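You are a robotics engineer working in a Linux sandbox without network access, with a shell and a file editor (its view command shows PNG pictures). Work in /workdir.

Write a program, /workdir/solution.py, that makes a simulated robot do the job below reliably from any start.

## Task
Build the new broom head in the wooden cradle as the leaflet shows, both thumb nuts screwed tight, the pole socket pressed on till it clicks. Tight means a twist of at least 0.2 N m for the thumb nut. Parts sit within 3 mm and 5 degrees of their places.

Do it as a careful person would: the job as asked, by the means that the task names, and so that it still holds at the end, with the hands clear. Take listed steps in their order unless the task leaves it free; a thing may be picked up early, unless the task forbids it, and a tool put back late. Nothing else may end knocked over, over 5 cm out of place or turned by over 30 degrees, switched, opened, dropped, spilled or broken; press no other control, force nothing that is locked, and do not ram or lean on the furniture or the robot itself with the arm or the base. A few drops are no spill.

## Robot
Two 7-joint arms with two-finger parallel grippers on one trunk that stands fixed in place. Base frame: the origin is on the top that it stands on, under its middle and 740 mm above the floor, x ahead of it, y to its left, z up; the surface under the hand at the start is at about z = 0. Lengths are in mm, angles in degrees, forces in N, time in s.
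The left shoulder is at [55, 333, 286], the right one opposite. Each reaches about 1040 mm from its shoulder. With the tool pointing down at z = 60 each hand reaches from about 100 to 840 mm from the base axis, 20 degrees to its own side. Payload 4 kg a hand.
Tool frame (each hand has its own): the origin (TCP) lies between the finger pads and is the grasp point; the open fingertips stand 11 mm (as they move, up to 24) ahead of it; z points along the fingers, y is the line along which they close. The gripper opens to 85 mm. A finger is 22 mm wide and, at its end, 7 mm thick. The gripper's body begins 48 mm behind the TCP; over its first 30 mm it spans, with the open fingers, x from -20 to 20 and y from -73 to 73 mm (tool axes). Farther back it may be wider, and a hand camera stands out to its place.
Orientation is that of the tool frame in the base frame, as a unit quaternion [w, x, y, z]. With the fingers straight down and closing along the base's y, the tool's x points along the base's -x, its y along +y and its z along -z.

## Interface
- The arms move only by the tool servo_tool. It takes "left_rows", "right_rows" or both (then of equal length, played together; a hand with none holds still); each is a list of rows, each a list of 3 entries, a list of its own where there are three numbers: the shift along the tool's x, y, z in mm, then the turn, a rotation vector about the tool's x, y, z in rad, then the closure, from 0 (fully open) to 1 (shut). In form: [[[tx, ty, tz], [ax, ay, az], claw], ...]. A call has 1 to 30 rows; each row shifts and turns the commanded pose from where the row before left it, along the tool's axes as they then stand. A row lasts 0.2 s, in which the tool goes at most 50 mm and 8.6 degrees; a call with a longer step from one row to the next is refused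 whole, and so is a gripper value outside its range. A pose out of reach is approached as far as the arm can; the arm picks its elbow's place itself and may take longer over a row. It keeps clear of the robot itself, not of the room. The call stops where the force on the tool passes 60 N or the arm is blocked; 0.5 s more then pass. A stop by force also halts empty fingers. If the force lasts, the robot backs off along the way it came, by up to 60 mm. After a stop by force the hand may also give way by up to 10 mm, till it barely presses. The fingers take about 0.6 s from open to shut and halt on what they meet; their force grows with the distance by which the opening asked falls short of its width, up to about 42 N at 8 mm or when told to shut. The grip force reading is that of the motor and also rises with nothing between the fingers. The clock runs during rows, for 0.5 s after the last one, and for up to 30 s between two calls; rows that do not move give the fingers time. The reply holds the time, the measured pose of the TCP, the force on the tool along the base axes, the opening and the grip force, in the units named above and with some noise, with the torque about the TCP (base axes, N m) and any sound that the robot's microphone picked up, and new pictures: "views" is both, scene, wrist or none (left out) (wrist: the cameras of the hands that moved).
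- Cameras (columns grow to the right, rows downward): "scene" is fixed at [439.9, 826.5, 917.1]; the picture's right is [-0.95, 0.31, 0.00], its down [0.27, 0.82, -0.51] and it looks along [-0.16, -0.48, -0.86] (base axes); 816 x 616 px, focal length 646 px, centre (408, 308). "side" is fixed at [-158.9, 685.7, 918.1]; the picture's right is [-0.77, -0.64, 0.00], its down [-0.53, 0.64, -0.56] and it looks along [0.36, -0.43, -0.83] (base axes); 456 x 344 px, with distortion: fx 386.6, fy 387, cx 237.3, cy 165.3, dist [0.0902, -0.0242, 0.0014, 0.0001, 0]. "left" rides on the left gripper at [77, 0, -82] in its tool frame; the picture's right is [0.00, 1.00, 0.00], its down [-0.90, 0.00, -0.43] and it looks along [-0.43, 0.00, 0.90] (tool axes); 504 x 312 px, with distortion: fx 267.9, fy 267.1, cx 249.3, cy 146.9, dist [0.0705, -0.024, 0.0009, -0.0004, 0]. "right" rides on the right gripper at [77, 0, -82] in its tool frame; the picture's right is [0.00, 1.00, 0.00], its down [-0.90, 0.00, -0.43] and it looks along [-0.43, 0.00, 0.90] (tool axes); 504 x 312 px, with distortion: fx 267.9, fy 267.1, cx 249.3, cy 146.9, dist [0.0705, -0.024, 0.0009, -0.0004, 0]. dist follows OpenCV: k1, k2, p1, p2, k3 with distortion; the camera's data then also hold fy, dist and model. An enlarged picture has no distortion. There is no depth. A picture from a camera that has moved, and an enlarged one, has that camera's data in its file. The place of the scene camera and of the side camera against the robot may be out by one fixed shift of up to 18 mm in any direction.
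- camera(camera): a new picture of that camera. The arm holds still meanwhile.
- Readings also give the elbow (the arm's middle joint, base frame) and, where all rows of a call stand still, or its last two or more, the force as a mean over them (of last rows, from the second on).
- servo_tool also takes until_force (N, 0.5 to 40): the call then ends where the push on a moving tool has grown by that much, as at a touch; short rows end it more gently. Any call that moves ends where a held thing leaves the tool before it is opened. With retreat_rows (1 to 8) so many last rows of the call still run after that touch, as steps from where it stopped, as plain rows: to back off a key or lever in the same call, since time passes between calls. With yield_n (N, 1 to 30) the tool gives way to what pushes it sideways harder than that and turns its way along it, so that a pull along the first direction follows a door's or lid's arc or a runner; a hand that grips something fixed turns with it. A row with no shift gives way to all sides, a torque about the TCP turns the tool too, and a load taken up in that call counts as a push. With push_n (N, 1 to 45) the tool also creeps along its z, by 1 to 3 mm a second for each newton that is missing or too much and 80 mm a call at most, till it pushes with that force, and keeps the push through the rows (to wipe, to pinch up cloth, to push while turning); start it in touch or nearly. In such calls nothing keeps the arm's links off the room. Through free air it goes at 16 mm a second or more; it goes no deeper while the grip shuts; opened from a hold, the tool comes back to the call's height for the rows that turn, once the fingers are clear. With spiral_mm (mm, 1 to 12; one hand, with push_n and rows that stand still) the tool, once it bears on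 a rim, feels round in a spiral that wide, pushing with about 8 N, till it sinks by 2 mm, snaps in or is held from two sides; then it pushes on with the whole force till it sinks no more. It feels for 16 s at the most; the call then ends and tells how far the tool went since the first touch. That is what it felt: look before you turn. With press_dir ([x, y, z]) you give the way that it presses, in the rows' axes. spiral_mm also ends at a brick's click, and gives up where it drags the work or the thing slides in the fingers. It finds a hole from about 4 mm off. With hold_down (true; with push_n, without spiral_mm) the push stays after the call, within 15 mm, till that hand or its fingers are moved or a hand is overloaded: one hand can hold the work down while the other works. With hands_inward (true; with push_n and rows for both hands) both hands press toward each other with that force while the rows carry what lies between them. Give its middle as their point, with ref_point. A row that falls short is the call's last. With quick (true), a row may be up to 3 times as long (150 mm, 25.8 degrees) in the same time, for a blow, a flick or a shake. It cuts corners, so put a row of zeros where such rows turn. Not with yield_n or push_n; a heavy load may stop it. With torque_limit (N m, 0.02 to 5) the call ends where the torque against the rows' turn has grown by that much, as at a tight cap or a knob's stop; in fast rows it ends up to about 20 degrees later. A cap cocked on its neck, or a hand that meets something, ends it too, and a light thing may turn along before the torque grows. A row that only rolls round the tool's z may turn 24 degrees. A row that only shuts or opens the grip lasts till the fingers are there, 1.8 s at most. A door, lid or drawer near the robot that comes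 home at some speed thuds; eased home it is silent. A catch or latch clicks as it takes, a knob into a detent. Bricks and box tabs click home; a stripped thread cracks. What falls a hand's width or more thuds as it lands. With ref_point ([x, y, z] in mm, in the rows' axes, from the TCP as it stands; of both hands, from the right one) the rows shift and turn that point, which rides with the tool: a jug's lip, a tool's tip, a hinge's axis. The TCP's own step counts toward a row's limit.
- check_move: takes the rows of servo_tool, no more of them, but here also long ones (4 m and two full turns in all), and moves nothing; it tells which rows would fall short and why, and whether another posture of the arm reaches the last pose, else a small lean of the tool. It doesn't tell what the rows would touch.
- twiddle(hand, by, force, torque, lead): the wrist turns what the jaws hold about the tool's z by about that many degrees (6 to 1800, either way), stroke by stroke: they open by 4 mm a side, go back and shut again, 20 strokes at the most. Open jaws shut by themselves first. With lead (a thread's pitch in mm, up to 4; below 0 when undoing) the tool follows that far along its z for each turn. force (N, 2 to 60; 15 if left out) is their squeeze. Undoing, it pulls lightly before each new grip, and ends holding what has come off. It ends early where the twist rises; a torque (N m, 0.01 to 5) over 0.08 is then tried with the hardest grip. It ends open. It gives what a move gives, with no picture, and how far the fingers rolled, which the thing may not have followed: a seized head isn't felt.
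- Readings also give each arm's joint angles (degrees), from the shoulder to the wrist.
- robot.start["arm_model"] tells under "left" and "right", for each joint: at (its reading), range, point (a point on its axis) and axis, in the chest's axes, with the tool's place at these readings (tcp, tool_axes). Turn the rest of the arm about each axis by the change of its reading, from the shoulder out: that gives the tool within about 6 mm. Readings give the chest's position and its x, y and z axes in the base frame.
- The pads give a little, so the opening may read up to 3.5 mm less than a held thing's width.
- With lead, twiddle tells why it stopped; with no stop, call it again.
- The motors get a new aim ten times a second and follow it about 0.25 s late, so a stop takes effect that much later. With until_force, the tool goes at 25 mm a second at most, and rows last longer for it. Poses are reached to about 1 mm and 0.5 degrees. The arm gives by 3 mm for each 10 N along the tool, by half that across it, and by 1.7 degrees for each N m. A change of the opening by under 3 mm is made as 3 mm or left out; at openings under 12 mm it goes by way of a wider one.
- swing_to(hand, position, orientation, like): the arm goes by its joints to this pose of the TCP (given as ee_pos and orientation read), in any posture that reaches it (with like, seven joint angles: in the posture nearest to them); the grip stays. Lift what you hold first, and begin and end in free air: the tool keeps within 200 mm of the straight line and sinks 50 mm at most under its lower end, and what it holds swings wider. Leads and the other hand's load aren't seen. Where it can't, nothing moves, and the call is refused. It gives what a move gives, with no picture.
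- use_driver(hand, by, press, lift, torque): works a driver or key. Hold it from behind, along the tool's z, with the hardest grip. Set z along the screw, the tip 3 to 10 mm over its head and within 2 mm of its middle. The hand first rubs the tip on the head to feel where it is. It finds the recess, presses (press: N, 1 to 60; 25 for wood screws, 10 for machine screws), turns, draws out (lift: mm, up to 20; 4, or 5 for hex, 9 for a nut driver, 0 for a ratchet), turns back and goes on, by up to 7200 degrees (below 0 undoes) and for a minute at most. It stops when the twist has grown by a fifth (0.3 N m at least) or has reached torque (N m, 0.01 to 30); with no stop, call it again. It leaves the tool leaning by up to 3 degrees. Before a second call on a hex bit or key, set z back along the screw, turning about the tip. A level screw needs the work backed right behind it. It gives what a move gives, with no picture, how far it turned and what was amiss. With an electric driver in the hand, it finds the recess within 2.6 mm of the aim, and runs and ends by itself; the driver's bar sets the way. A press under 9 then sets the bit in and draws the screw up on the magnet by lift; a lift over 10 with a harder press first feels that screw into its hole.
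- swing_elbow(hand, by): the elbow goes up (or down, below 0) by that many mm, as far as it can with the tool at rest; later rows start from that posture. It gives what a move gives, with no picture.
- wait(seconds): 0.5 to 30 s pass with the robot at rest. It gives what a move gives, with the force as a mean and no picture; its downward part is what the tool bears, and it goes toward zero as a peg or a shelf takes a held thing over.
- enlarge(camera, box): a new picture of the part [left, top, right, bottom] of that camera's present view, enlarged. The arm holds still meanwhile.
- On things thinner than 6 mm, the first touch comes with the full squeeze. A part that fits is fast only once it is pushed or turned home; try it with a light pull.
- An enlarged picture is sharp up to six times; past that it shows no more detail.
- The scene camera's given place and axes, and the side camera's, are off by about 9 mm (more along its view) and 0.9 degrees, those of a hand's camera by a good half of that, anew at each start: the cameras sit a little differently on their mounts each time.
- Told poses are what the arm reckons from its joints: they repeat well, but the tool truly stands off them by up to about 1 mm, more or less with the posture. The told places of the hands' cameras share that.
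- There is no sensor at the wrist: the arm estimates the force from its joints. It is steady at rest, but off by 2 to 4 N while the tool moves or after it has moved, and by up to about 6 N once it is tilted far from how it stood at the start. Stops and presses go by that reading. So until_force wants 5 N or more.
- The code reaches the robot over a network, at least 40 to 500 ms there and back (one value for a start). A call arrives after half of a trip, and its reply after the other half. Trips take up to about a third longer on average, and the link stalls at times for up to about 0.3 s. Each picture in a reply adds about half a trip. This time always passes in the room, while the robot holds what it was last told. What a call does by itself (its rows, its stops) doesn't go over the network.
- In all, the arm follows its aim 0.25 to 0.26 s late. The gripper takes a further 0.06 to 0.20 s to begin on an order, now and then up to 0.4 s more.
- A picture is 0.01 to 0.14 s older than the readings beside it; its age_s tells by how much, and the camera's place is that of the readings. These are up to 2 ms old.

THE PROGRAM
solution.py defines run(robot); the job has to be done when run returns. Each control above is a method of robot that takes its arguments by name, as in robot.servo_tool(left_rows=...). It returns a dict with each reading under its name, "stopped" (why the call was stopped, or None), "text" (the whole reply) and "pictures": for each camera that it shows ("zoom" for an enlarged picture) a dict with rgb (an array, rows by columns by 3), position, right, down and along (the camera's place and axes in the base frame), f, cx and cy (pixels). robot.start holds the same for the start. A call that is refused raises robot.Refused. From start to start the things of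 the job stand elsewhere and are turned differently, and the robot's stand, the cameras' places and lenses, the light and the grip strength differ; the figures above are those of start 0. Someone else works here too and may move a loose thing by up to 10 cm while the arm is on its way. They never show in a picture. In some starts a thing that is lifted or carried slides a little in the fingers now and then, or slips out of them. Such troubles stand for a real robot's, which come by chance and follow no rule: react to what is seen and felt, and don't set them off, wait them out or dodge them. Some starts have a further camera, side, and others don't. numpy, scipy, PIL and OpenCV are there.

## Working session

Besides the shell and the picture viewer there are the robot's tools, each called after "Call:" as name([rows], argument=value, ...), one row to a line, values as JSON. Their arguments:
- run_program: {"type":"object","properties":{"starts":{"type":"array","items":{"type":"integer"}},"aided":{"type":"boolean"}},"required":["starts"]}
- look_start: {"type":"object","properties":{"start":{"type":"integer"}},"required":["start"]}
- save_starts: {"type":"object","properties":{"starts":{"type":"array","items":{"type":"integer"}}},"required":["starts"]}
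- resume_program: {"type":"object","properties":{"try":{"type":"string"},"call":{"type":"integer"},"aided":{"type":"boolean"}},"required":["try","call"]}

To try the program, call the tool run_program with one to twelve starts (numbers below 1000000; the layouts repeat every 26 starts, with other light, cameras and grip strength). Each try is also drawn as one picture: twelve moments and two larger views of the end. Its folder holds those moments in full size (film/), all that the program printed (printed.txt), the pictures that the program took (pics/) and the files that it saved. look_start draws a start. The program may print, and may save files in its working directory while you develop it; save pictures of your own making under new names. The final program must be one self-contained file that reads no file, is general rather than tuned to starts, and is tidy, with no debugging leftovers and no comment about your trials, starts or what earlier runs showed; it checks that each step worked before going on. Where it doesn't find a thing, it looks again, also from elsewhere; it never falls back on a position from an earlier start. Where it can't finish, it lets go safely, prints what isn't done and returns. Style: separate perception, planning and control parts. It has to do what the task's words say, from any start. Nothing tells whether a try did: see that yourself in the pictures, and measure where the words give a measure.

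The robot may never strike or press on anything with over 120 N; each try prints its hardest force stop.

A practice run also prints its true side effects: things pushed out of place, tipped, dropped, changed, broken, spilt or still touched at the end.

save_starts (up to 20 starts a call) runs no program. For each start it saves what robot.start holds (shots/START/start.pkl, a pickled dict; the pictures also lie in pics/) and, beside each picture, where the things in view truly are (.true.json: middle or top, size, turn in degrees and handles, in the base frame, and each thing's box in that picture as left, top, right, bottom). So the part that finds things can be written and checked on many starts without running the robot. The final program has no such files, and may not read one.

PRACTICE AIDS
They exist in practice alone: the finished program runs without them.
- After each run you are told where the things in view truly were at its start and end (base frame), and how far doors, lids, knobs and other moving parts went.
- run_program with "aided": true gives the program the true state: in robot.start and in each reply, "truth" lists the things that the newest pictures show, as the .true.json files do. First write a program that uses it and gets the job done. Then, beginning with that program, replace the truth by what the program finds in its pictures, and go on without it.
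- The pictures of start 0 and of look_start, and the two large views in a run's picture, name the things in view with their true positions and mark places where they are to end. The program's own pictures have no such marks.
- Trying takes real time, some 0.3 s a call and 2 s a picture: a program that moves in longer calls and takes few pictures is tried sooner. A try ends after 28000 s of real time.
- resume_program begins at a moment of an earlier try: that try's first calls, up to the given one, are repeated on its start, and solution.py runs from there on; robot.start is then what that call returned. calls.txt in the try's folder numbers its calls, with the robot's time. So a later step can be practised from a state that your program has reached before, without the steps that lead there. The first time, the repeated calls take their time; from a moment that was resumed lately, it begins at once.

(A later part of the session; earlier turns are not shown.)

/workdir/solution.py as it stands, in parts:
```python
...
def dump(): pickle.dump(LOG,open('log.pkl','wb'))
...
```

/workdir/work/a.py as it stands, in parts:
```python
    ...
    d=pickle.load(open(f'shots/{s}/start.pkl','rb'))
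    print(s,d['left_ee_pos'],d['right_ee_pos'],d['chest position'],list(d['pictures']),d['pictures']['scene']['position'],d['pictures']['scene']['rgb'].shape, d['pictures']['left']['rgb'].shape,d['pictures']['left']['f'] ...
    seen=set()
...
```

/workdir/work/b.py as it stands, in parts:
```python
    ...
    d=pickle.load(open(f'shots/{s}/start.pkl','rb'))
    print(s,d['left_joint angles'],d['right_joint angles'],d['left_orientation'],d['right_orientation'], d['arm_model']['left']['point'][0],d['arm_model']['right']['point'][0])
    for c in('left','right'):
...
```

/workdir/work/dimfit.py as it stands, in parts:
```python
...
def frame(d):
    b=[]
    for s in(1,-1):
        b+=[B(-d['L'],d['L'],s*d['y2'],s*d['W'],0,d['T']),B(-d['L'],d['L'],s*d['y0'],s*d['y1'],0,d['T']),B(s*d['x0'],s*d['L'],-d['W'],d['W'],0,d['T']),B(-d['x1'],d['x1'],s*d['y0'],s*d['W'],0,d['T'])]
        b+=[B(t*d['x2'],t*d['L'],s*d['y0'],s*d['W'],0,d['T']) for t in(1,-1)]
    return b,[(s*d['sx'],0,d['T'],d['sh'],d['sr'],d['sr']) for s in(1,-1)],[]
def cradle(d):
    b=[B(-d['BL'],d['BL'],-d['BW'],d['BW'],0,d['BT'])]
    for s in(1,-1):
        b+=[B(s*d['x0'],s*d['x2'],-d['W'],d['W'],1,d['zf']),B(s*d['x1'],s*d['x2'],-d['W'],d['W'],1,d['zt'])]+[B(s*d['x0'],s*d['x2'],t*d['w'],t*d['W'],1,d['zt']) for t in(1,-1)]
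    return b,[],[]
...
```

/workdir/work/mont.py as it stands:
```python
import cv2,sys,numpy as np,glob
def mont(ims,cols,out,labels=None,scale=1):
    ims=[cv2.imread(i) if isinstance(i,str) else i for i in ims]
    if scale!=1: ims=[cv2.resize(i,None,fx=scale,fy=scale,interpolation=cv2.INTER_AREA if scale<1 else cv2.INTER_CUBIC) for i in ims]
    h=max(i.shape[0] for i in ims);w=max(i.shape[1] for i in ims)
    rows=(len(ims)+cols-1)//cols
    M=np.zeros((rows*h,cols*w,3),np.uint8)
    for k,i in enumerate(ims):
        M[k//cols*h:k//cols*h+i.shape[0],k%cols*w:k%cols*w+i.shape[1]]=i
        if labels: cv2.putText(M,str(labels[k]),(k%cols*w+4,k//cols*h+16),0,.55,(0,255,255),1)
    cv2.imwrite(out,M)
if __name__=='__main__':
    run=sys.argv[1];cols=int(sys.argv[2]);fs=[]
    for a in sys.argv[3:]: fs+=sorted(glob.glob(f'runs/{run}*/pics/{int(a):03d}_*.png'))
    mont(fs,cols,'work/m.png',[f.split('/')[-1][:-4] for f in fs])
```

```bash
mkdir -p /workdir/src && cd /workdir/src && cat > 00_geometry.py <<'E'
"""Builds the broom head in its cradle.

Lengths are in mm and angles in degrees; poses are 4 x 4 matrices in the base frame.
The file runs from geometry and part models over perception, planning and control to the job.
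"""
import itertools

import cv2
import numpy as np
from scipy.sparse.csgraph import dijkstra
from scipy.spatial.transform import Rotation

HANDS = ("left", "right")


class Trouble(Exception):
    """A step did not work out."""


# ======================================================================================
# Geometry
# ======================================================================================

def pose_of(rotation, position):
    pose = np.eye(4)
    pose[:3, :3] = rotation
    pose[:3, 3] = position
    return pose


def shift(x=0.0, y=0.0, z=0.0):
    return pose_of(np.eye(3), (x, y, z))


def turn(axis, degrees):
    return pose_of(Rotation.from_euler(axis, degrees, degrees=True).as_matrix(), (0, 0, 0))


def motion(step):
    """The pose change for three shifts and a rotation vector in rad."""
    return pose_of(Rotation.from_rotvec(step[3:]).as_matrix(), step[:3])


def step_of(pose):
    return np.r_[pose[:3, 3], Rotation.from_matrix(pose[:3, :3]).as_rotvec()]


def inverse(pose):
    return pose_of(pose[:3, :3].T, -pose[:3, :3].T @ pose[:3, 3])


def carry(pose, points):
    return np.asarray(points, float) @ pose[:3, :3].T + pose[:3, 3]


def unit(vectors):
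    vectors = np.asarray(vectors, float)
    return vectors / np.maximum(np.linalg.norm(vectors, axis=-1, keepdims=True), 1e-9)


def difference(first, second):
    """Distance and angle between two poses."""
    step = step_of(inverse(first) @ second)
    return np.linalg.norm(step[:3]), np.degrees(np.linalg.norm(step[3:]))


def raised(pose, height):
    return shift(z=height) @ pose


class Solid:
    """A convex body between a lower and an upper polygon."""

    def __init__(self, lower, upper, bottom, top, smooth=False):
        count = len(lower)
        low, high = np.c_[lower, np.full(count, bottom)], np.c_[upper, np.full(count, top)]
        next_low, next_high = np.roll(low, -1, 0), np.roll(high, -1, 0)
        sides = unit(np.cross(next_low - low, high - low))
        up = np.array([0.0, 0.0, 1.0])
        self.corners = np.r_[low, high]
        self.planes = np.r_[np.c_[sides, (sides * low).sum(1)], [[0, 0, -1, -bottom], [0, 0, 1, top]]]
        self.edges = []
        for i in range(count):
            self.edges += [(low[i], next_low[i], sides[i], -up, False),
                           (high[i], next_high[i], sides[i], up, False),
                           (low[i], high[i], sides[i], sides[i - 1], smooth)]


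def rectangle(x0, x1, y0, y1):
    (x0, x1), (y0, y1) = sorted((x0, x1)), sorted((y0, y1))
    return np.array([[x0, y0], [x1, y0], [x1, y1], [x0, y1]], float)


def circle(radius, x=0.0, count=20):
    angles = 2 * np.pi * np.arange(count) / count
    return np.c_[x + radius * np.cos(angles), radius * np.sin(angles)]


def box(x0, x1, y0, y1, bottom, top):
    return Solid(rectangle(x0, x1, y0, y1), rectangle(x0, x1, y0, y1), bottom, top)


def slab(half_length, half_width, bottom, top):
    return box(-half_length, half_length, -half_width, half_width, bottom, top)


def cone(low_radius, high_radius, bottom, top, x=0.0):
    return Solid(circle(low_radius, x), circle(high_radius, x), bottom, top, smooth=True)


def hole(radius, z, facing, x=0.0):
    """The rim of a round hole in a face that looks up (1) or down (-1)."""
    rim = np.c_[circle(radius, x, 12), np.full(12, z)]
    normal = np.array([0.0, 0.0, facing])
    return [(a, b, normal, normal, False) for a, b in zip(rim, np.roll(rim, -1, 0))]


class Shape:
    """A union of solids, with points along the edges that a camera can see."""

    def __init__(self, solids, rims=(), spacing=3.0):
        most = max(len(solid.planes) for solid in solids)
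        self.planes = np.array([np.resize(solid.planes, (most, 4)) for solid in solids])
        corners = np.concatenate([solid.corners for solid in solids])
        self.low, self.high = corners.min(0), corners.max(0)
        self.middle = (self.low + self.high) / 2
        edges = self._sample([edge for solid in solids for edge in solid.edges], spacing)
        point, _, first, second, smooth = edges
        filled = sum(self.distance(point + 0.1 * (a * first + b * second)) < 0
                     for a in (-1, 1) for b in (-1, 1))
        real = np.where(smooth, self.distance(point) > -0.05, filled % 2 == 1)
        edges = [column[real] for column in edges]
        if rims:
            edges = [np.concatenate(pair) for pair in zip(edges, self._sample(rims, spacing))]
        self.points, self.tangents, self.first_normals, self.second_normals, self.smooth = edges

    @staticmethod
    def _sample(edges, spacing):
        rows = []
        for start, end, first, second, smooth in edges:
            count = max(1, round(np.linalg.norm(end - start) / spacing))
            rows += [(start + (end - start) * (i + 0.5) / count, unit(end - start), first, second, smooth)
                     for i in range(count)]
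        return [np.array(column) for column in zip(*rows)]

    def _heights(self, points):
        return np.tensordot(points, self.planes[..., :3], (-1, -1)) - self.planes[..., 3]

    def distance(self, points):
        """A lower bound of the distance from the shape, negative inside it."""
        return self._heights(points).max(-1).min(-1)

    def hides(self, points, eye):
        """Which of the points lie behind the shape, seen from the eye."""
        length = np.linalg.norm(eye - points, axis=1)[:, None]
        start = self._heights(points) + 0.05
        rate = (self._heights(eye) + 0.05 - start) / length[..., None]
        crossing = -start / np.where(np.abs(rate) < 1e-9, 1e-9, rate)
        enters = np.where(rate <= -1e-9, crossing, 0.3).max(-1)
        leaves = np.where(rate > -1e-9, crossing, np.inf).min(-1)
        return (np.maximum(enters, 0.3) < np.minimum(leaves, length)).any(1)

    def facing(self, eye):
        """Which edge points are on a side turned to the eye, and which on an outline."""
        first = ((eye - self.points) * self.first_normals).sum(1) > 0
        second = ((eye - self.points) * self.second_normals).sum(1) > 0
        return np.where(self.smooth, first != second, first | second), first != second

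    def balls(self, spacing=14.0):
        """Balls (x, y, z, radius) that about fill the shape."""
        size = self.high - self.low
        radius = min(size.min() / 2, spacing * 0.6)
        axes = [np.linspace(low + radius, high - radius, int(np.ceil((high - low - 2 * radius) / spacing)) + 1)
                for low, high in zip(self.low, self.high)]
        grid = np.array(list(itertools.product(*axes)))
        grid = grid[self.distance(grid) < radius * 0.7]
        return np.c_[grid, np.full(len(grid), radius)]


E
cat > 30_planning.py <<'E'
# ======================================================================================
# Planning
# ======================================================================================

WRIST_BALLS = np.array([(0, 0, -65, 23), (0, 25, -70, 24), (0, -25, -70, 24), (0, 0, -112, 41),
                        (0, 0, -155, 43), (0, 0, -200, 43), (0, 0, -250, 45), (0, 0, -305, 52),
                        (48, 0, -108, 20), (73, 0, -100, 23), (92, 0, -100, 23), (-40, 0, -103, 22),
                        (60, 24, -162, 31), (60, -24, -162, 31)], float)
MAST_BALLS = np.array([(0, 0, 25, 55), (45, 0, 100, 45)] + [(0, 0, z, 50) for z in range(80, 1100, 50)], float)
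JOINT_MARGINS = np.array([6, 6, 6, 2.5, 10, 5, 22])
PARKED = np.array([0, -25, 0, 75, 0, 60, 0], float)


def hand_balls(width):
    """Balls (x, y, z, radius) round a hand with this opening, in the tool frame; the four tips come first."""
    half, tip = width / 2, fingertip(width)
    balls = [(x, side * (half + 3.5), tip - 4.5, 4.5) for x in (-7, 7) for side in (-1, 1)]
    for side in (-1, 1):
        balls += [(0, side * (half + 5), tip - 19, 11), (0, side * (half + 9), tip - 36, 14),
                  (0, side * (half + 14), tip - 54, 17), (0, side * (49 + width * 0.07), -70, 19)]
    return np.r_[balls, WRIST_BALLS]


def carry_balls(poses, balls):
    """The balls as they lie for each of the poses."""
    centres = np.einsum("nij,kj->nki", poses[:, :3, :3], balls[:, :3]) + poses[:, None, :3, 3]
    return np.concatenate([centres, np.broadcast_to(balls[:, 3:], centres.shape[:2] + (1,))], -1)


def gap_between(balls, others):
    apart = np.linalg.norm(balls[..., :, None, :3] - others[..., None, :, :3], axis=-1)
    return (apart - balls[..., :, None, 3] - others[..., None, :, 3]).min(-1)


def angle_about(axis, start, end):
    start, end = (v - (v @ axis)[..., None] * axis for v in (start, end))
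    return np.arctan2(np.cross(start, end) @ axis, (start * end).sum(-1))


class Chain:
    """The kinematics of one arm."""

    def __init__(self, start, hand):
        model = start["arm_model"][hand]
        chest = pose_of(np.array(start["chest axes"]).T, start["chest position"])
        self.home = np.array(model["at"])
        self.limits = np.array(model["range"])
        self.points = carry(chest, model["point"])
        self.axes = unit(np.array(model["axis"]) @ chest[:3, :3].T)
        self.tool = chest @ pose_of(Rotation.from_matrix(np.array(model["tool_axes"]).T).as_matrix(), model["tcp"])
        self.shoulder = np.r_[self.points[0, :2], self.points[1, 2]]
        self.column = np.array([(*self.shoulder[:2], z, 48) for z in (25, 70, 115, 160, 205, 245)]
                               + [(*self.points[1], 56)])
        self.upper = np.c_[np.linspace(self.points[1], self.points[3], 9)[1:], [50] * 7 + [57]]
        self.lower = np.c_[np.linspace(self.points[3], self.points[5], 7)[1:-1], [50, 48, 46, 44, 44]]

    def _spin(self, joint, angles):
        return Rotation.from_rotvec(angles[:, None] * self.axes[joint]).as_matrix()

    def _links(self, joints):
        angles = np.radians(np.atleast_2d(joints) - self.home)
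        links = [np.tile(np.eye(4), (len(angles), 1, 1))]
        for joint, point in enumerate(self.points):
            step = links[0].copy()
            step[:, :3, :3] = self._spin(joint, angles[:, joint])
            step[:, :3, 3] = point - step[:, :3, :3] @ point
            links.append(links[-1] @ step)
        return links[1:]

    def place(self, joints):
        """Tool poses, upper arm balls and forearm balls for rows of joint angles."""
        links = self._links(joints)
        return links[6] @ self.tool, carry_balls(links[2], self.upper), carry_balls(links[3], self.lower)

    def _two_turns(self, joint, start, end, sign):
        """The turns of a joint and the next one that take one vector to the other."""
        outer, inner = self.axes[joint], self.axes[joint + 1]
        along_outer, along_inner = end @ outer, start @ inner
        across = sign * np.sqrt((start * start).sum(-1) - along_outer ** 2 - along_inner ** 2)
        between = (along_outer[:, None] * outer + along_inner[:, None] * inner
                   + across[:, None] * np.cross(outer, inner))
        return angle_about(outer, between, end), angle_about(inner, start, between)

    def solve(self, pose):
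        """Joint angles for a tool pose, one row for each posture; NaN where a posture cannot reach it."""
        third, bend, lean, flip = np.array(list(itertools.product(range(-120, 121, 10), *[(-1, 1)] * 3))).T
        whole = pose @ inverse(self.tool)
        elbow, hinge = self.points[3], self.axes[3]
        reach = np.tile(carry(whole, self.points[5]) - self.shoulder, (len(third), 1))
        angles = np.zeros((len(third), 7))
        angles[:, 2] = np.radians(third - self.home[2])
        twist = self._spin(2, angles[:, 2])
        forearm = self.points[5] - elbow
        back = (self.shoulder - self.points[2]) @ twist + self.points[2] - elbow
        along = forearm @ hinge, back @ hinge
        radii = np.sqrt(forearm @ forearm - along[0] ** 2), np.sqrt((back * back).sum(1) - along[1] ** 2)
        span = (reach * reach).sum(1) - (along[0] - along[1]) ** 2
        with np.errstate(invalid="ignore"):
            opening = np.arccos((radii[0] ** 2 + radii[1] ** 2 - span) / (2 * radii[0] * radii[1]))
            angles[:, 3] = angle_about(hinge, forearm, back) + bend * opening
            wrist = self._spin(3, np.nan_to_num(angles[:, 3])) @ forearm + elbow - self.points[2]
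            wrist = np.einsum("nij,nj->ni", twist, wrist) + self.points[2] - self.shoulder
            angles[:, 0], angles[:, 1] = self._two_turns(0, wrist, reach, lean)
            rest = whole[:3, :3]
            for joint in range(4):
                rest = self._spin(joint, -np.nan_to_num(angles[:, joint])) @ rest
            roll = np.tile(self.axes[6], (len(third), 1))
            angles[:, 4], angles[:, 5] = self._two_turns(4, roll, rest @ self.axes[6], flip)
            for joint in (4, 5):
                rest = self._spin(joint, -np.nan_to_num(angles[:, joint])) @ rest
            angles[:, 6] = angle_about(self.axes[6], self.axes[5], rest @ self.axes[5])
            joints = (np.degrees(angles) + self.home + 180) % 360 - 180
            inside = (joints > self.limits[:, 0] + JOINT_MARGINS) & (joints < self.limits[:, 1] - JOINT_MARGINS)
        joints[~inside.all(1)] = np.nan
        return joints


class Planner:
    """Finds postures and ways that keep an arm and its load clear of the room and the robot."""

    WANTED_GAP = 25.0

    def __init__(self, start, world):
        self.world = world
        self.chains = {hand: Chain(start, hand) for hand in HANDS}
        self.random = np.random.default_rng(0)

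    def body(self, hand, joints):
        """All the balls of an arm in one posture."""
        tool, upper, lower = self.chains[hand].place(joints)
        return np.r_[self.chains[hand].column, upper[0], lower[0], carry_balls(tool, hand_balls(85))[0]]

    def surroundings(self, hand, other_joints, without=()):
        """What an arm has to keep clear of: balls of the robot, and things."""
        things = [thing for thing in self.world.standing() if thing not in without]
        return np.r_[MAST_BALLS, self.body(other_hand(hand), other_joints)], things

    def _room_gap(self, balls, surroundings):
        robot, things = surroundings
        centres, radii = balls[..., :3], balls[..., 3]
        room = self.world.room
        gap = np.minimum.reduce([room.back - centres[..., 0], room.left - centres[..., 1],
                                 centres[..., 1] - room.right]) - radii
        gap = np.minimum(gap, gap_between(balls, robot) - 8)
        for thing in things:
            local = carry(inverse(thing.pose), centres)
            near = (np.maximum(thing.shape.low - local, local - thing.shape.high).max(-1) - radii
                    < 2 * self.WANTED_GAP)
            gap[near] = np.minimum(gap[near], thing.shape.distance(local[near]) - radii[near])
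        return gap

    def _hand_gap(self, hand, tools, balls, surroundings, landing):
        """The gap round the hand; when it lands, the fingers may come close to the top."""
        placed = carry_balls(tools, balls)
        height = placed[..., 2] - placed[..., 3] - self.world.room.floor
        if landing:
            height[:, balls[:, 2] > -45] = np.inf
        gap = np.minimum(self._room_gap(placed, surroundings), height)
        return np.minimum(gap, gap_between(placed, self.chains[hand].column)).min(1)

    def _arm_gap(self, hand, joints, balls, surroundings):
        tools, upper, lower = self.chains[hand].place(joints)
        links = np.concatenate([upper[:, 1:], lower], 1)
        gap = np.minimum(self._room_gap(links, surroundings), links[..., 2] - links[..., 3] - self.world.room.floor)
        return np.minimum(gap.min(1), gap_between(carry_balls(tools, balls), upper).min(1)), tools

    def gap(self, hand, joints, balls, surroundings):
        """The least gap round the arm for each row of joint angles."""
        gap, tools = self._arm_gap(hand, joints, balls, surroundings)
        return np.minimum(gap, self._hand_gap(hand, tools, balls, surroundings, False))

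    def postures(self, hand, poses, balls, surroundings, least_gap=2.0):
        """Costs and joint angles, at the first pose, of the postures that can go through all the poses."""
        nothing = np.zeros(0), np.zeros((0, 7))
        hand_gap = self._hand_gap(hand, np.array(poses), balls, surroundings, True).min()
        if hand_gap < least_gap:
            return nothing
        joints = np.array([self.chains[hand].solve(pose) for pose in poses])
        joints = joints[:, np.isfinite(joints).all((0, 2))]
        joints = joints[:, np.ptp(joints, axis=0).max(1) < 60] if joints.size else joints
        if not joints.size:
            return nothing
        gap = self._arm_gap(hand, joints.reshape(-1, 7), balls, surroundings)[0].reshape(len(poses), -1).min(0)
        size = np.abs(joints).max(0)
        cost = (size[:, 2] / 60) ** 2 + (size[:, 4] / 100) ** 2 + (np.maximum(size[:, 6] - 110, 0) / 30) ** 2
        cost += (np.maximum(25 - np.abs(joints[..., 5]).min(0), 0) / 10) ** 2
        cost += (np.maximum(size[:, 3] - 136, 0) / 5) ** 2 + (np.maximum(35 - joints[..., 3].min(0), 0) / 15) ** 2
        cost += sum(6 * np.maximum(1 - each / self.WANTED_GAP, 0) ** 2 for each in (gap, hand_gap))
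        return cost[gap > least_gap], joints[0, gap > least_gap]

    def way(self, hand, start, goal, balls, surroundings):
        """Joint waypoints from start to goal whose straight joint paths are free, or None."""
        def gaps(joints):
            return self.gap(hand, joints, balls, surroundings)

        end_gaps = gaps(np.array([start, goal]))

        def free(first, last):
            joints = np.linspace(first, last, int(np.abs(last - first).max() / 2.5) + 2)
            needed = np.full(len(joints), self.WANTED_GAP * 0.8)
            for end, end_gap in zip((start, goal), end_gaps):
                needed = np.minimum(needed, end_gap - 1.5 + 0.3 * np.abs(joints - end).max(1))
            return (gaps(joints) >= needed).all()

        nodes = np.array([start, goal]) if free(start, goal) else None
        if nodes is not None:
            return self._split(hand, start, goal)
        limits = self.chains[hand].limits
        spread = self.random.uniform(5, 45, (600, 1)) * self.random.normal(size=(600, 7))
        blend = np.clip(self.random.uniform(-0.3, 1.3, (600, 1)), 0, 1)
        nodes = np.clip(start + (goal - start) * blend + spread, limits[:, 0] + 8, limits[:, 1] - 8)
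        nodes = np.r_[[start, goal], nodes[gaps(nodes) > self.WANTED_GAP][:150]]
        length = np.linalg.norm((nodes[:, None] - nodes) * [1, 1.3, 1, 1, 0.6, 0.6, 0.4], axis=-1) + 25
        length[0, 1] = length[1, 0] = 0
        checked = set()
        for _ in range(300):
            before = dijkstra(length, indices=0, return_predecessors=True)[1]
            if before[1] < 0:
                break
            route = [1]
            while route[0] != 0:
                route.insert(0, before[route[0]])
            for a, b in zip(route, route[1:]):
                if (a, b) not in checked and not free(nodes[a], nodes[b]):
                    length[a, b] = length[b, a] = 0
                    break
                checked.add((a, b))
            else:
                return [joints for a, b in zip(route, route[1:]) for joints in self._split(hand, nodes[a], nodes[b])]
        return None

    def _split(self, hand, first, last):
        """Halves a joint path until the tool keeps near the straight line in each piece, as a swing demands."""
        path = self.chains[hand].place(np.linspace(first, last, 11))[0][:, :3, 3]
        bulge = np.linalg.norm(path - np.linspace(path[0], path[-1], 11), axis=1).max()
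        if bulge < 130 and path[:, 2].min() > min(path[0, 2], path[-1, 2]) - 30:
            return [last]
        middle = (first + last) / 2
        return self._split(hand, first, middle) + self._split(hand, middle, last)


def other_hand(hand):
    return HANDS[1 - HANDS.index(hand)]


E
cat > /tmp/t.py <<'E'
import sys,pickle,time
src=''.join(open('/workdir/src/'+f).read() for f in ('00_geometry.py','30_planning.py'))
exec(src)
np.set_printoptions(precision=2,suppress=True,linewidth=170)
L=pickle.load(open('/workdir/runs/007_start0/log.pkl','rb'))
st=pickle.load(open('/workdir/shots/0/start.pkl','rb'))
for h in HANDS:
    c=Chain(st,h)
    for n,k,o in L:
        if n in('swing_to','twiddle') and k['hand']==h:
            q=np.array(o[h+'_joint angles']);T=c.place(q)[0][0]
            t=time.time();S=c.solve(T);t=time.time()-t;S=S[np.isfinite(S[:,0])]
            TT=c.place(S)[0] if len(S) else T[None]
            print(h,T[:3,3]-o[h+'_ee_pos'],len(S),np.abs(TT[:,:3,3]-T[:3,3]).max(),np.abs(TT[:,:3,:3]-T[:3,:3]).max().round(4),q,S[np.abs(S-q).max(1).argmin()] if len(S) else 0,round(t,4))
E
python3 /tmp/t.py
```

```text
left [-0.01 -0.12 -0.  ] 41 0.6662196683809611 0.0 [  8.7  -0.8   3.8 129.6   0.2  51.2 -94.8] [  4.86  -0.69   0.   129.49   0.13  51.2  -94.71] 0.0012
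left [-0.01 -0.32 -0.12] 38 0.7059797112950719 0.0 [ -54.     1.9   11.3  100.5   -0.7   77.9 -114.5] [ -55.25    1.92   10.    100.47   -0.66   77.9  -114.56] 0.0009
right [-0.01  0.61  0.34] 43 0.6989694870487142 0.0 [ 15.   37.3 -30.6  95.   22.3  53.8 146.2] [ 15.36  37.16 -30.    95.02  21.84  53.67 146.58] 0.0008
right [-0.07 -0.13  0.19] 44 0.5814411614303481 0.0 [ 41.6  56.8 -63.3  62.7  48.8  85.3   5.9] [ 42.3   55.46 -60.    62.87  46.05  83.85   7.17] 0.0008
right [ 0.43 -0.24 -0.35] 56 0.7128592877819528 0.0 [  79.1   46.9   26.6   70.1  -21.    66.9 -172.4] [  95.32   60.     70.     70.87  -55.5    82.79 -152.4 ] 0.0008
right [-0.08 -0.08  0.11] 55 0.7146262738181122 0.0 [  81.    47.6   29.9   70.   -22.9   67.7 -172. ] [  97.39   65.11   80.     70.77  -63.11   88.78 -150.09] 0.0009
right [-0.46  0.57 -0.4 ] 66 0.5139464864883792 0.0 [ 71.   45.7   9.   69.5  -5.9  65.  -94.1] [ 71.54  45.74  10.    69.51  -6.69  65.07 -93.61] 0.0008
```

```bash
cd /workdir/src && cat > 10_parts.py <<'E'
# ======================================================================================
# The parts and the hand. Each part has its origin under its middle and x along its length.
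# ======================================================================================

STUD_X = 102.0
SIDES = (-1, 1)


def frame_shape():
    solids = [cone(3, 3, 11, 49, x=side * STUD_X) for side in SIDES]
    for side in SIDES:
        solids += [box(-114, 114, side * 22.8, side * 28, 0, 12), box(-114, 114, side * 2.7, side * 10.2, 0, 12),
                   box(side * 86.6, side * 114, -28, 28, 0, 12), box(-11.4, 11.4, side * 2.7, side * 28, 0, 12)]
        solids += [box(end * 80.7, end * 114, side * 2.7, side * 28, 0, 12) for end in SIDES]
    return Shape(solids)


def cradle_shape():
    solids = [slab(150.5, 45, 0, 7.5)]
    for end in SIDES:
        solids += [box(end * 98.5, end * 128.2, -38, 38, 1, 74), box(end * 115.6, end * 128.2, -38, 38, 1, 82)]
        solids += [box(end * 98.5, end * 128.2, side * 29.5, side * 38, 1, 82) for side in SIDES]
    return Shape(solids)


SHAPES = {
    "cradle": cradle_shape(),
    "frame": frame_shape(),
    "strip": Shape([slab(84.5, 1.75, 0, 67), slab(88, 4.5, 66, 69), slab(15.5, 4.5, 68, 88)]),
    "block": Shape([slab(32, 5, 0, 55), slab(34, 5.75, 54, 67), slab(37, 7.5, 66, 69), slab(17.7, 5, 68, 88)],
                   spacing=2),
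    "cover": Shape([slab(114, 28, 0, 27), cone(15, 15, 26, 29), cone(6, 6, 28, 45)],
                   hole(3.6, 27, 1, -STUD_X) + hole(3.6, 27, 1, STUD_X)),
    "nut": Shape([cone(13.3, 13.3, 3, 16), cone(8, 8, 0, 4)], hole(3, 16, 1)),
    "socket": Shape([cone(15, 13, 0, 60)], hole(6, 0, -1) + hole(9, 60, 1)),
    "strip holder": Shape([slab(100, 25, 0, 30)]),
    "block holder": Shape([slab(100, 50, 0, 36)]),
    "leaflet": Shape([Solid(rectangle(-210, 210, -96.5, 96.5), rectangle(-210, 210, -1, 1), 0, 265)], spacing=8),
    "carton": Shape([slab(125, 35, 0, 120)], spacing=6),
}

CAMERA_MOUNT = pose_of(np.array([[0, -0.9026, -0.4305], [1, 0, 0], [0, -0.4305, 0.9026]]), (77, 0, -82))


def fingertip(width):
    """How far the fingertips stand ahead of the TCP."""
    return np.interp(width, [0, 30, 56, 72, 85], [24, 23.5, 20, 16, 11])


class Thing:
    def __init__(self, kind, pose):
        self.kind = kind
        self.shape = SHAPES[kind]
        self.pose = pose

    @property
    def middle(self):
        return carry(self.pose, self.shape.middle)


class Room:
    """How far the table is known to be free of walls."""

    def __init__(self, start):
        hands = [start[hand + "_ee_pos"] for hand in HANDS]
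        self.left = max(415.0, hands[0][1] + 100)
        self.right = min(-415.0, hands[1][1] - 100)
        self.back = 630.0
        self.floor = 285.0


class World:
    """What is known of the table."""

    def __init__(self, start):
        self.room = Room(start)
        self.things = []

    def standing(self):
        return self.things


E
cat > 40_control.py <<'E'
# ======================================================================================
# Control
# ======================================================================================

class Arm:
    """Moves one arm and keeps track of its commanded pose."""

    def __init__(self, robot, readings, hand):
        self.robot, self.readings, self.hand = robot, readings, hand
        self.aim = self.measured
        self.closure = 0.0

    @property
    def measured(self):
        rotation = Rotation.from_quat(np.roll(self.readings[self.hand + "_orientation"], -1))
        return pose_of(rotation.as_matrix(), self.readings[self.hand + "_ee_pos"])

    @property
    def joints(self):
        return np.array(self.readings[self.hand + "_joint angles"])

    @property
    def width(self):
        return self.readings[self.hand + "_gripper_width"]

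    def _call(self, control, **arguments):
        reply = getattr(self.robot, control)(**arguments)
        self.readings.update(reply)
        if reply["stopped"]:
            self.aim = self.measured
        return reply

    def swing(self, pose, joints):
        quaternion = np.roll(Rotation.from_matrix(pose[:3, :3]).as_quat(), 1)
        reply = self._call("swing_to", hand=self.hand, position=pose[:3, 3].tolist(),
                           orientation=quaternion.tolist(), like=joints.tolist())
        if not reply["stopped"]:
            self.aim = pose
        return reply

    def move(self, pose, speed=100.0, rest=0, **options):
        """Goes straight to a pose, at a speed in mm/s."""
        distance, angle = difference(self.aim, pose)
        count = int(max(1, np.ceil(distance / (speed * 0.2)), np.ceil(angle / 6)))
        step = step_of(inverse(self.aim) @ pose) / count
        spin = Rotation.from_rotvec(step[3:])
        rows = [[(spin ** -i).apply(step[:3]).tolist(), step[3:].tolist(), self.closure] for i in range(count)]
        rows += [[[0, 0, 0], [0, 0, 0], self.closure]] * rest
        for first in range(0, len(rows), 30):
            reply = self._call("servo_tool", **{self.hand + "_rows": rows[first:first + 30]}, **options)
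            if reply["stopped"]:
                return reply
        self.aim = self.measured if "push_n" in options else pose
        return reply

    def grip(self, width):
        self.closure = float(np.clip(1 - width / 85, 0, 1))
        return self.move(self.aim)

    def picture(self, box=None):
        if box is None:
            return self.robot.camera(camera=self.hand)["pictures"][self.hand]
        return self.robot.enlarge(camera=self.hand, box=box)["pictures"]["zoom"]


class Rig:
    """Both arms, moved along planned ways."""

    def __init__(self, robot, world):
        self.robot = robot
        readings = dict(robot.start)
        self.arms = {hand: Arm(robot, readings, hand) for hand in HANDS}
        self.planner = Planner(robot.start, world)
        self.loads = {hand: np.zeros((0, 4)) for hand in HANDS}

    def balls(self, hand):
        return np.r_[hand_balls(self.arms[hand].width), self.loads[hand]]

    def surroundings(self, hand, without=()):
        return self.planner.surroundings(hand, self.arms[other_hand(hand)].joints, without)

    def travel(self, hand, goals):
        """Swings to the first goal (tool pose, joint angles) that there is a way to, and returns its index."""
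        arm, chain = self.arms[hand], self.planner.chains[hand]
        for index, (pose, joints) in enumerate(goals[:8]):
            for _ in range(6):
                way = self.planner.way(hand, arm.joints, joints, self.balls(hand), self.surroundings(hand))
                if way is None:
                    break
                try:
                    for waypoint in way:
                        last = waypoint is way[-1]
                        reply = arm.swing(pose if last else chain.place(waypoint)[0][0], waypoint)
                        if reply["stopped"]:
                            raise Trouble(f"the {hand} arm was stopped on its way: {reply['stopped']}")
                        if not last and np.abs(arm.joints - waypoint).max() > 12:
                            break
                    else:
                        return index
                except self.robot.Refused:
                    break
        raise Trouble(f"no way was found for the {hand} arm")

    def ranked(self, hand, poses):
        """The best posture for each of the poses that can be reached, the easiest first."""
        balls, surroundings, goals = self.balls(hand), self.surroundings(hand), []
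        for pose in poses:
            cost, joints = self.planner.postures(hand, [pose], balls, surroundings, least_gap=12)
            if len(cost):
                cost = cost + np.abs(joints - self.arms[hand].joints).max(1) / 90
                goals.append((cost.min(), pose, joints[cost.argmin()]))
        return [goal[1:] for goal in sorted(goals, key=lambda goal: goal[0])]

    def park(self, hand):
        if np.abs(self.arms[hand].joints - PARKED)[:6].max() > 25:
            self.travel(hand, [(self.planner.chains[hand].place(PARKED)[0][0], PARKED)])


def camera_pose(eye, target, heading):
    """The tool pose that looks from eye at target, with the top of the picture toward a heading."""
    along = unit(np.subtract(target, eye))
    right = unit(np.cross(along, turn("z", heading)[:3, 0]))
    return pose_of(np.c_[right, np.cross(along, right), along], eye) @ inverse(CAMERA_MOUNT)


E
cat > /workdir/work/dev.py <<'E'
# ---- dev wrapper
import pickle, time
np.set_printoptions(precision=1, suppress=True, linewidth=200)
LOG = []
class Rec:
    def __init__(s, r):
        s.r = r; s.start = r.start; s.Refused = r.Refused; LOG.append(('start', {}, r.start)); s.t0 = time.time(); s.n = 0
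    def __getattr__(s, n):
        def f(**k):
            try: o = getattr(s.r, n)(**k)
            except s.Refused as e:
                print('   REFUSED', n, {a: np.round(b, 2) for a, b in k.items() if a in ('position', 'like')}, e); raise
            LOG.append((n, k, o)); s.n += 1
            if 'clock' in o:
                h = k.get('hand', 'left' if 'left_rows' in k else 'right')
                extra = [l for l in o['text'].split('\n') if not l.startswith(('left', 'right', 'clock', 'chest', 'stops so', 'stopped'))]
                q = np.array(o[h + '_joint angles'])
                print(f"   [{s.n}] {o['clock']:.0f}s/{time.time()-s.t0:.0f} {n[:5]} {h[0]}", o[h + '_ee_pos'], 'w', o[h + '_gripper_width'], q.round().astype(int).tolist(), 'dq %.0f' % np.abs(q - k['like']).max() if 'like' in k else 'F%s' % o[h + '_ft_force'],
                      {a: b for a, b in k.items() if a in ('until_force', 'push_n', 'spiral_mm')} or '', (o['stopped'] or '')[:70], *extra)
            return o
        return f
_run = run
def run(robot):
    try: _run(Rec(robot))
    finally: pickle.dump(LOG, open('log.pkl', 'wb'))
E
cat > /workdir/work/exp_survey.py <<'E'
def run(robot):
    world = World(robot.start); rig = Rig(robot, world)
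    for hand, s in (('left', 1), ('right', -1)):
        for eye, target in [((330, 150*s, 520), (440, 110*s, 0)), ((300, 310*s, 520), (340, 600*s, 0)), ((400, 260*s, 500), (170, 260*s, 0))]:
            if hand == 'left' and eye[1] == 150: rig.park('right')
            try:
                rig.travel(hand, rig.ranked(hand, [camera_pose(eye, target, h) for h in (0, 20, -20, 160, 180, 200)])); rig.arms[hand].picture()
            except Trouble as e: print(e)
        if hand == 'left':
            for target in [(0, 0, 150), (0, 0, 600)]:
                eye = np.array([420, 200, 560.]); z = unit(target - eye); x = unit(np.cross([0, 0, -1], z)); 
                try:
                    rig.travel(hand, rig.ranked(hand, [pose_of(np.c_[x, np.cross(z, x), z], eye) @ turn('z', a) @ inverse(CAMERA_MOUNT) for a in range(0, 360, 30)])); rig.arms[hand].picture()
                except Trouble as e: print(e)
            rig.park('left')
E
cat > /workdir/work/build.sh <<'E'
#!/bin/bash
# build.sh [exp file] : dev build ; build.sh final : clean build
cd /workdir
if [ "$1" = final ]; then cat src/*.py > solution.py; else cat src/*.py $1 work/dev.py > solution.py; fi
cat src/*.py > work/lib.py
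E
chmod +x /workdir/work/build.sh; /workdir/work/build.sh work/exp_survey.py
```

```text
(no output)
```

Call:
run_program(starts=[0,1], aided=true)

```text
start 0: the program ran to its end; ended at 49 s after 25 calls; force stops 0; side effects: none; picture: runs/008_start0/film.png
truly, at the start (base frame, mm): slotted frame middle [406.0, 201.0, 25.0], turned -87.0 degrees; bristle block middle [168.0, 611.0, 50.0], turned -108.0 degrees; bristle block middle [221.0, 594.0, 50.0], turned -108.0 degrees; bristle block middle [138.0, 516.0, 50.0], turned -108.0 degrees; bristle block middle [191.0, 499.0, 50.0], turned -108.0 degrees; squeegee strip middle [419.0, 609.0, 50.0], turned -89.0 degrees; head cover middle [173.0, 79.0, 23.0], turned -32.0 degrees; thumb nut middle [522.0, -15.0, 8.0], turned 11.0 degrees; thumb nut middle [451.0, -61.0, 8.0], turned -166.0 degrees; pole socket middle [531.0, 52.0, 15.0], turned -27.0 degrees; bristle holder middle [179.0, 555.0, 18.0], turned -108.0 degrees; strip holder middle [418.0, 609.0, 15.0], turned -89.0 degrees; leaflet middle [619.0, 311.0, 133.0], turned -89.0 degrees; refill carton middle [660.0, -130.0, 60.0], turned -96.0 degrees
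truly, at the end (base frame, mm): slotted frame middle [406.0, 201.0, 25.0], turned -87.0 degrees; bristle block middle [168.0, 611.0, 50.0], turned -108.0 degrees; bristle block middle [221.0, 594.0, 50.0], turned -108.0 degrees; bristle block middle [138.0, 516.0, 50.0], turned -108.0 degrees; bristle block middle [191.0, 499.0, 50.0], turned -108.0 degrees; squeegee strip middle [419.0, 609.0, 50.0], turned -89.0 degrees; head cover middle [173.0, 79.0, 23.0], turned -32.0 degrees; thumb nut middle [522.0, -15.0, 8.0], turned 11.0 degrees; thumb nut middle [451.0, -61.0, 8.0], turned -166.0 degrees; pole socket middle [531.0, 52.0, 15.0], turned -27.0 degrees
   [1] 8s/7 swing r [524.7, -219.6, 864.4] w 85.3 [-7, -9, -9, 58, -19, 51, 5] dq 1  
   [2] 9s/10 swing r [413.2, -328.8, 762.6] w 85.3 [0, -25, 0, 76, 0, 60, 0] dq 0  
   [3] 12s/12 swing l [375.4, 442.9, 369.1] w 85.3 [-14, -10, 2, 106, 5, 66, -66] dq 2  
   [4] 15s/15 swing l [320.9, 152.8, 407.9] w 85.3 [31, -25, -11, 117, 12, 53, -27] dq 2  
   [6] 17s/18 swing l [274.9, 372.2, 429.8] w 85.3 [35, -32, -1, 114, 32, 85, -10] dq 3  
   [8] 20s/21 swing l [323.6, 260.0, 417.1] w 85.3 [16, -6, 1, 92, 0, 93, -15] dq 1  
   [10] 23s/25 swing l [324.7, 187.1, 502.0] w 85.3 [-46, 12, -53, 75, -30, 111, 10] dq 3  
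   REFUSED swing_to {'position': array([309.6, 180.2, 552.1]), 'like': array([-44.9,  43.5, -60. ,  97.5, -58.4, 109.6,  47.6])} it found no way there; nothing moved
   [12] 26s/28 swing l [308.7, 184.8, 568.8] w 85.3 [-52, 41, -71, 89, -52, 106, 9] dq 1  
   [14] 28s/31 swing l [434.1, 142.4, 445.8] w 85.3 [-25, 8, -34, 82, -26, 83, 4] dq 1  
   [15] 30s/33 swing l [413.6, 329.2, 763.6] w 85.3 [0, -25, 0, 75, 0, 60, 0] dq 0  
   [16] 33s/36 swing r [320.5, -129.8, 409.7] w 85.3 [-39, -41, -50, 106, -19, 67, -33] dq 1  
   [18] 37s/40 swing r [322.7, -62.3, 460.6] w 85.3 [-56, -25, -65, 82, -27, 90, -74] dq 0  
   [19] 40s/44 swing r [374.0, -325.7, 396.5] w 85.3 [-102, -30, -79, 87, -9, 93, -124] dq 1  
   [20] 41s/45 swing r [339.0, -351.8, 423.4] w 85.3 [-114, -45, -78, 81, -3, 105, -131] dq 2  
   [22] 44s/48 swing r [373.1, -302.8, 518.7] w 85.3 [-98, -27, -82, 66, 2, 108, -98] dq 2  
   [23] 49s/54 swing r [324.0, -259.6, 416.7] w 85.3 [-10, -6, -21, 92, -2, 93, -11] dq 1

start 1: the program ran to its end; ended at 44 s after 16 calls; force stops 0; side effects: none; picture: runs/008_start1/film.png
truly, at the start (base frame, mm): slotted frame middle [438.0, -201.0, 25.0], turned -78.0 degrees; bristle block middle [180.0, 268.0, 50.0], turned -100.0 degrees; bristle block middle [235.0, 258.0, 50.0], turned -100.0 degrees; bristle block middle [163.0, 169.0, 50.0], turned -100.0 degrees; bristle block middle [218.0, 160.0, 50.0], turned -100.0 degrees; squeegee strip middle [487.0, 134.0, 50.0], turned -91.0 degrees; head cover middle [246.0, -511.0, 23.0], turned -85.0 degrees; thumb nut middle [424.0, -487.0, 8.0], turned 66.0 degrees; thumb nut middle [184.0, -137.0, 8.0], turned -57.0 degrees; pole socket middle [500.0, -380.0, 15.0], turned 31.0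 degrees; leaflet middle [624.0, -90.0, 133.0], turned -90.0 degrees; strip holder middle [486.0, 134.0, 15.0], turned -91.0 degrees
truly, at the end (base frame, mm): slotted frame middle [438.0, -201.0, 25.0], turned -78.0 degrees; bristle block middle [180.0, 268.0, 50.0], turned -100.0 degrees; bristle block middle [235.0, 258.0, 50.0], turned -100.0 degrees; bristle block middle [163.0, 169.0, 50.0], turned -100.0 degrees; bristle block middle [218.0, 160.0, 50.0], turned -100.0 degrees; squeegee strip middle [487.0, 134.0, 50.0], turned -91.0 degrees; head cover middle [246.0, -511.0, 23.0], turned -85.0 degrees; thumb nut middle [424.0, -487.0, 8.0], turned 66.0 degrees; thumb nut middle [184.0, -137.0, 8.0], turned -57.0 degrees; pole socket middle [500.0, -380.0, 15.0], turned 31.0 degrees
   [1] 4s/4 swing r [515.7, -153.4, 494.2] w 85.1 [47, 4, 13, 79, 24, 70, 62] dq 2  
   [2] 8s/8 swing r [414.0, -328.6, 763.0] w 85.1 [0, -25, 0, 75, 0, 60, 0] dq 0  
   [3] 10s/11 swing l [383.7, 154.6, 421.4] w 85.1 [0, 13, -20, 74, -12, 100, 140] dq 0  
no way was found for the left arm
   [5] 18s/21 swing l [354.7, 284.0, 462.1] w 85.1 [-8, -7, -9, 86, -7, 94, 73] dq 2  
   [6] 21s/24 swing l [326.3, 272.3, 415.6] w 85.1 [-12, -6, -12, 93, -10, 94, 20] dq 2  
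no way was found for the left arm
no way was found for the left arm
   [8] 24s/27 swing l [414.4, 328.4, 763.7] w 85.1 [0, -25, 0, 75, 0, 60, 0] dq 0  
   [9] 27s/30 swing r [320.9, -129.6, 409.0] w 85.1 [-38, -40, -50, 106, -18, 67, -35] dq 1  
   [11] 32s/36 swing r [554.7, -222.4, 575.1] w 85.1 [-84, -19, -73, 75, -22, 64, -116] dq 2  
   [12] 35s/39 swing r [339.6, -351.9, 423.7] w 85.1 [-114, -46, -77, 81, -3, 105, -130] dq 3  
   [14] 38s/42 swing r [488.6, -259.0, 407.1] w 85.1 [-104, -33, -78, 84, -29, 82, -111] dq 1  
   [15] 44s/49 swing r [324.1, -259.6, 417.2] w 85.1 [-12, -6, -23, 91, -2, 93, -11] dq 4
```

```bash
cd /workdir; cat > work/ms.py <<'E'
import sys,glob
sys.path.insert(0,'/workdir/work')
from mont import mont
import cv2
# ms.py cols scale glob...
fs=[]
for g in sys.argv[3:]: fs+=sorted(glob.glob('/workdir/runs/'+g))
ims=[cv2.imread(f) for f in fs]; ims=[cv2.resize(i,(504,312)) if i.shape[0]!=312 else i for i in ims]
mont(ims,int(sys.argv[1]),'/workdir/work/m.png',[f.split('/')[-3][9:]+':'+f.split('/')[-1][:-4] for f in fs],float(sys.argv[2]))
E
python3 work/ms.py 3 1 '008_start0/pics/*_left.png' '008_start0/pics/*_right.png' '008_start1/pics/00[0-9]_left.png'
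```

```text
(no output)
```

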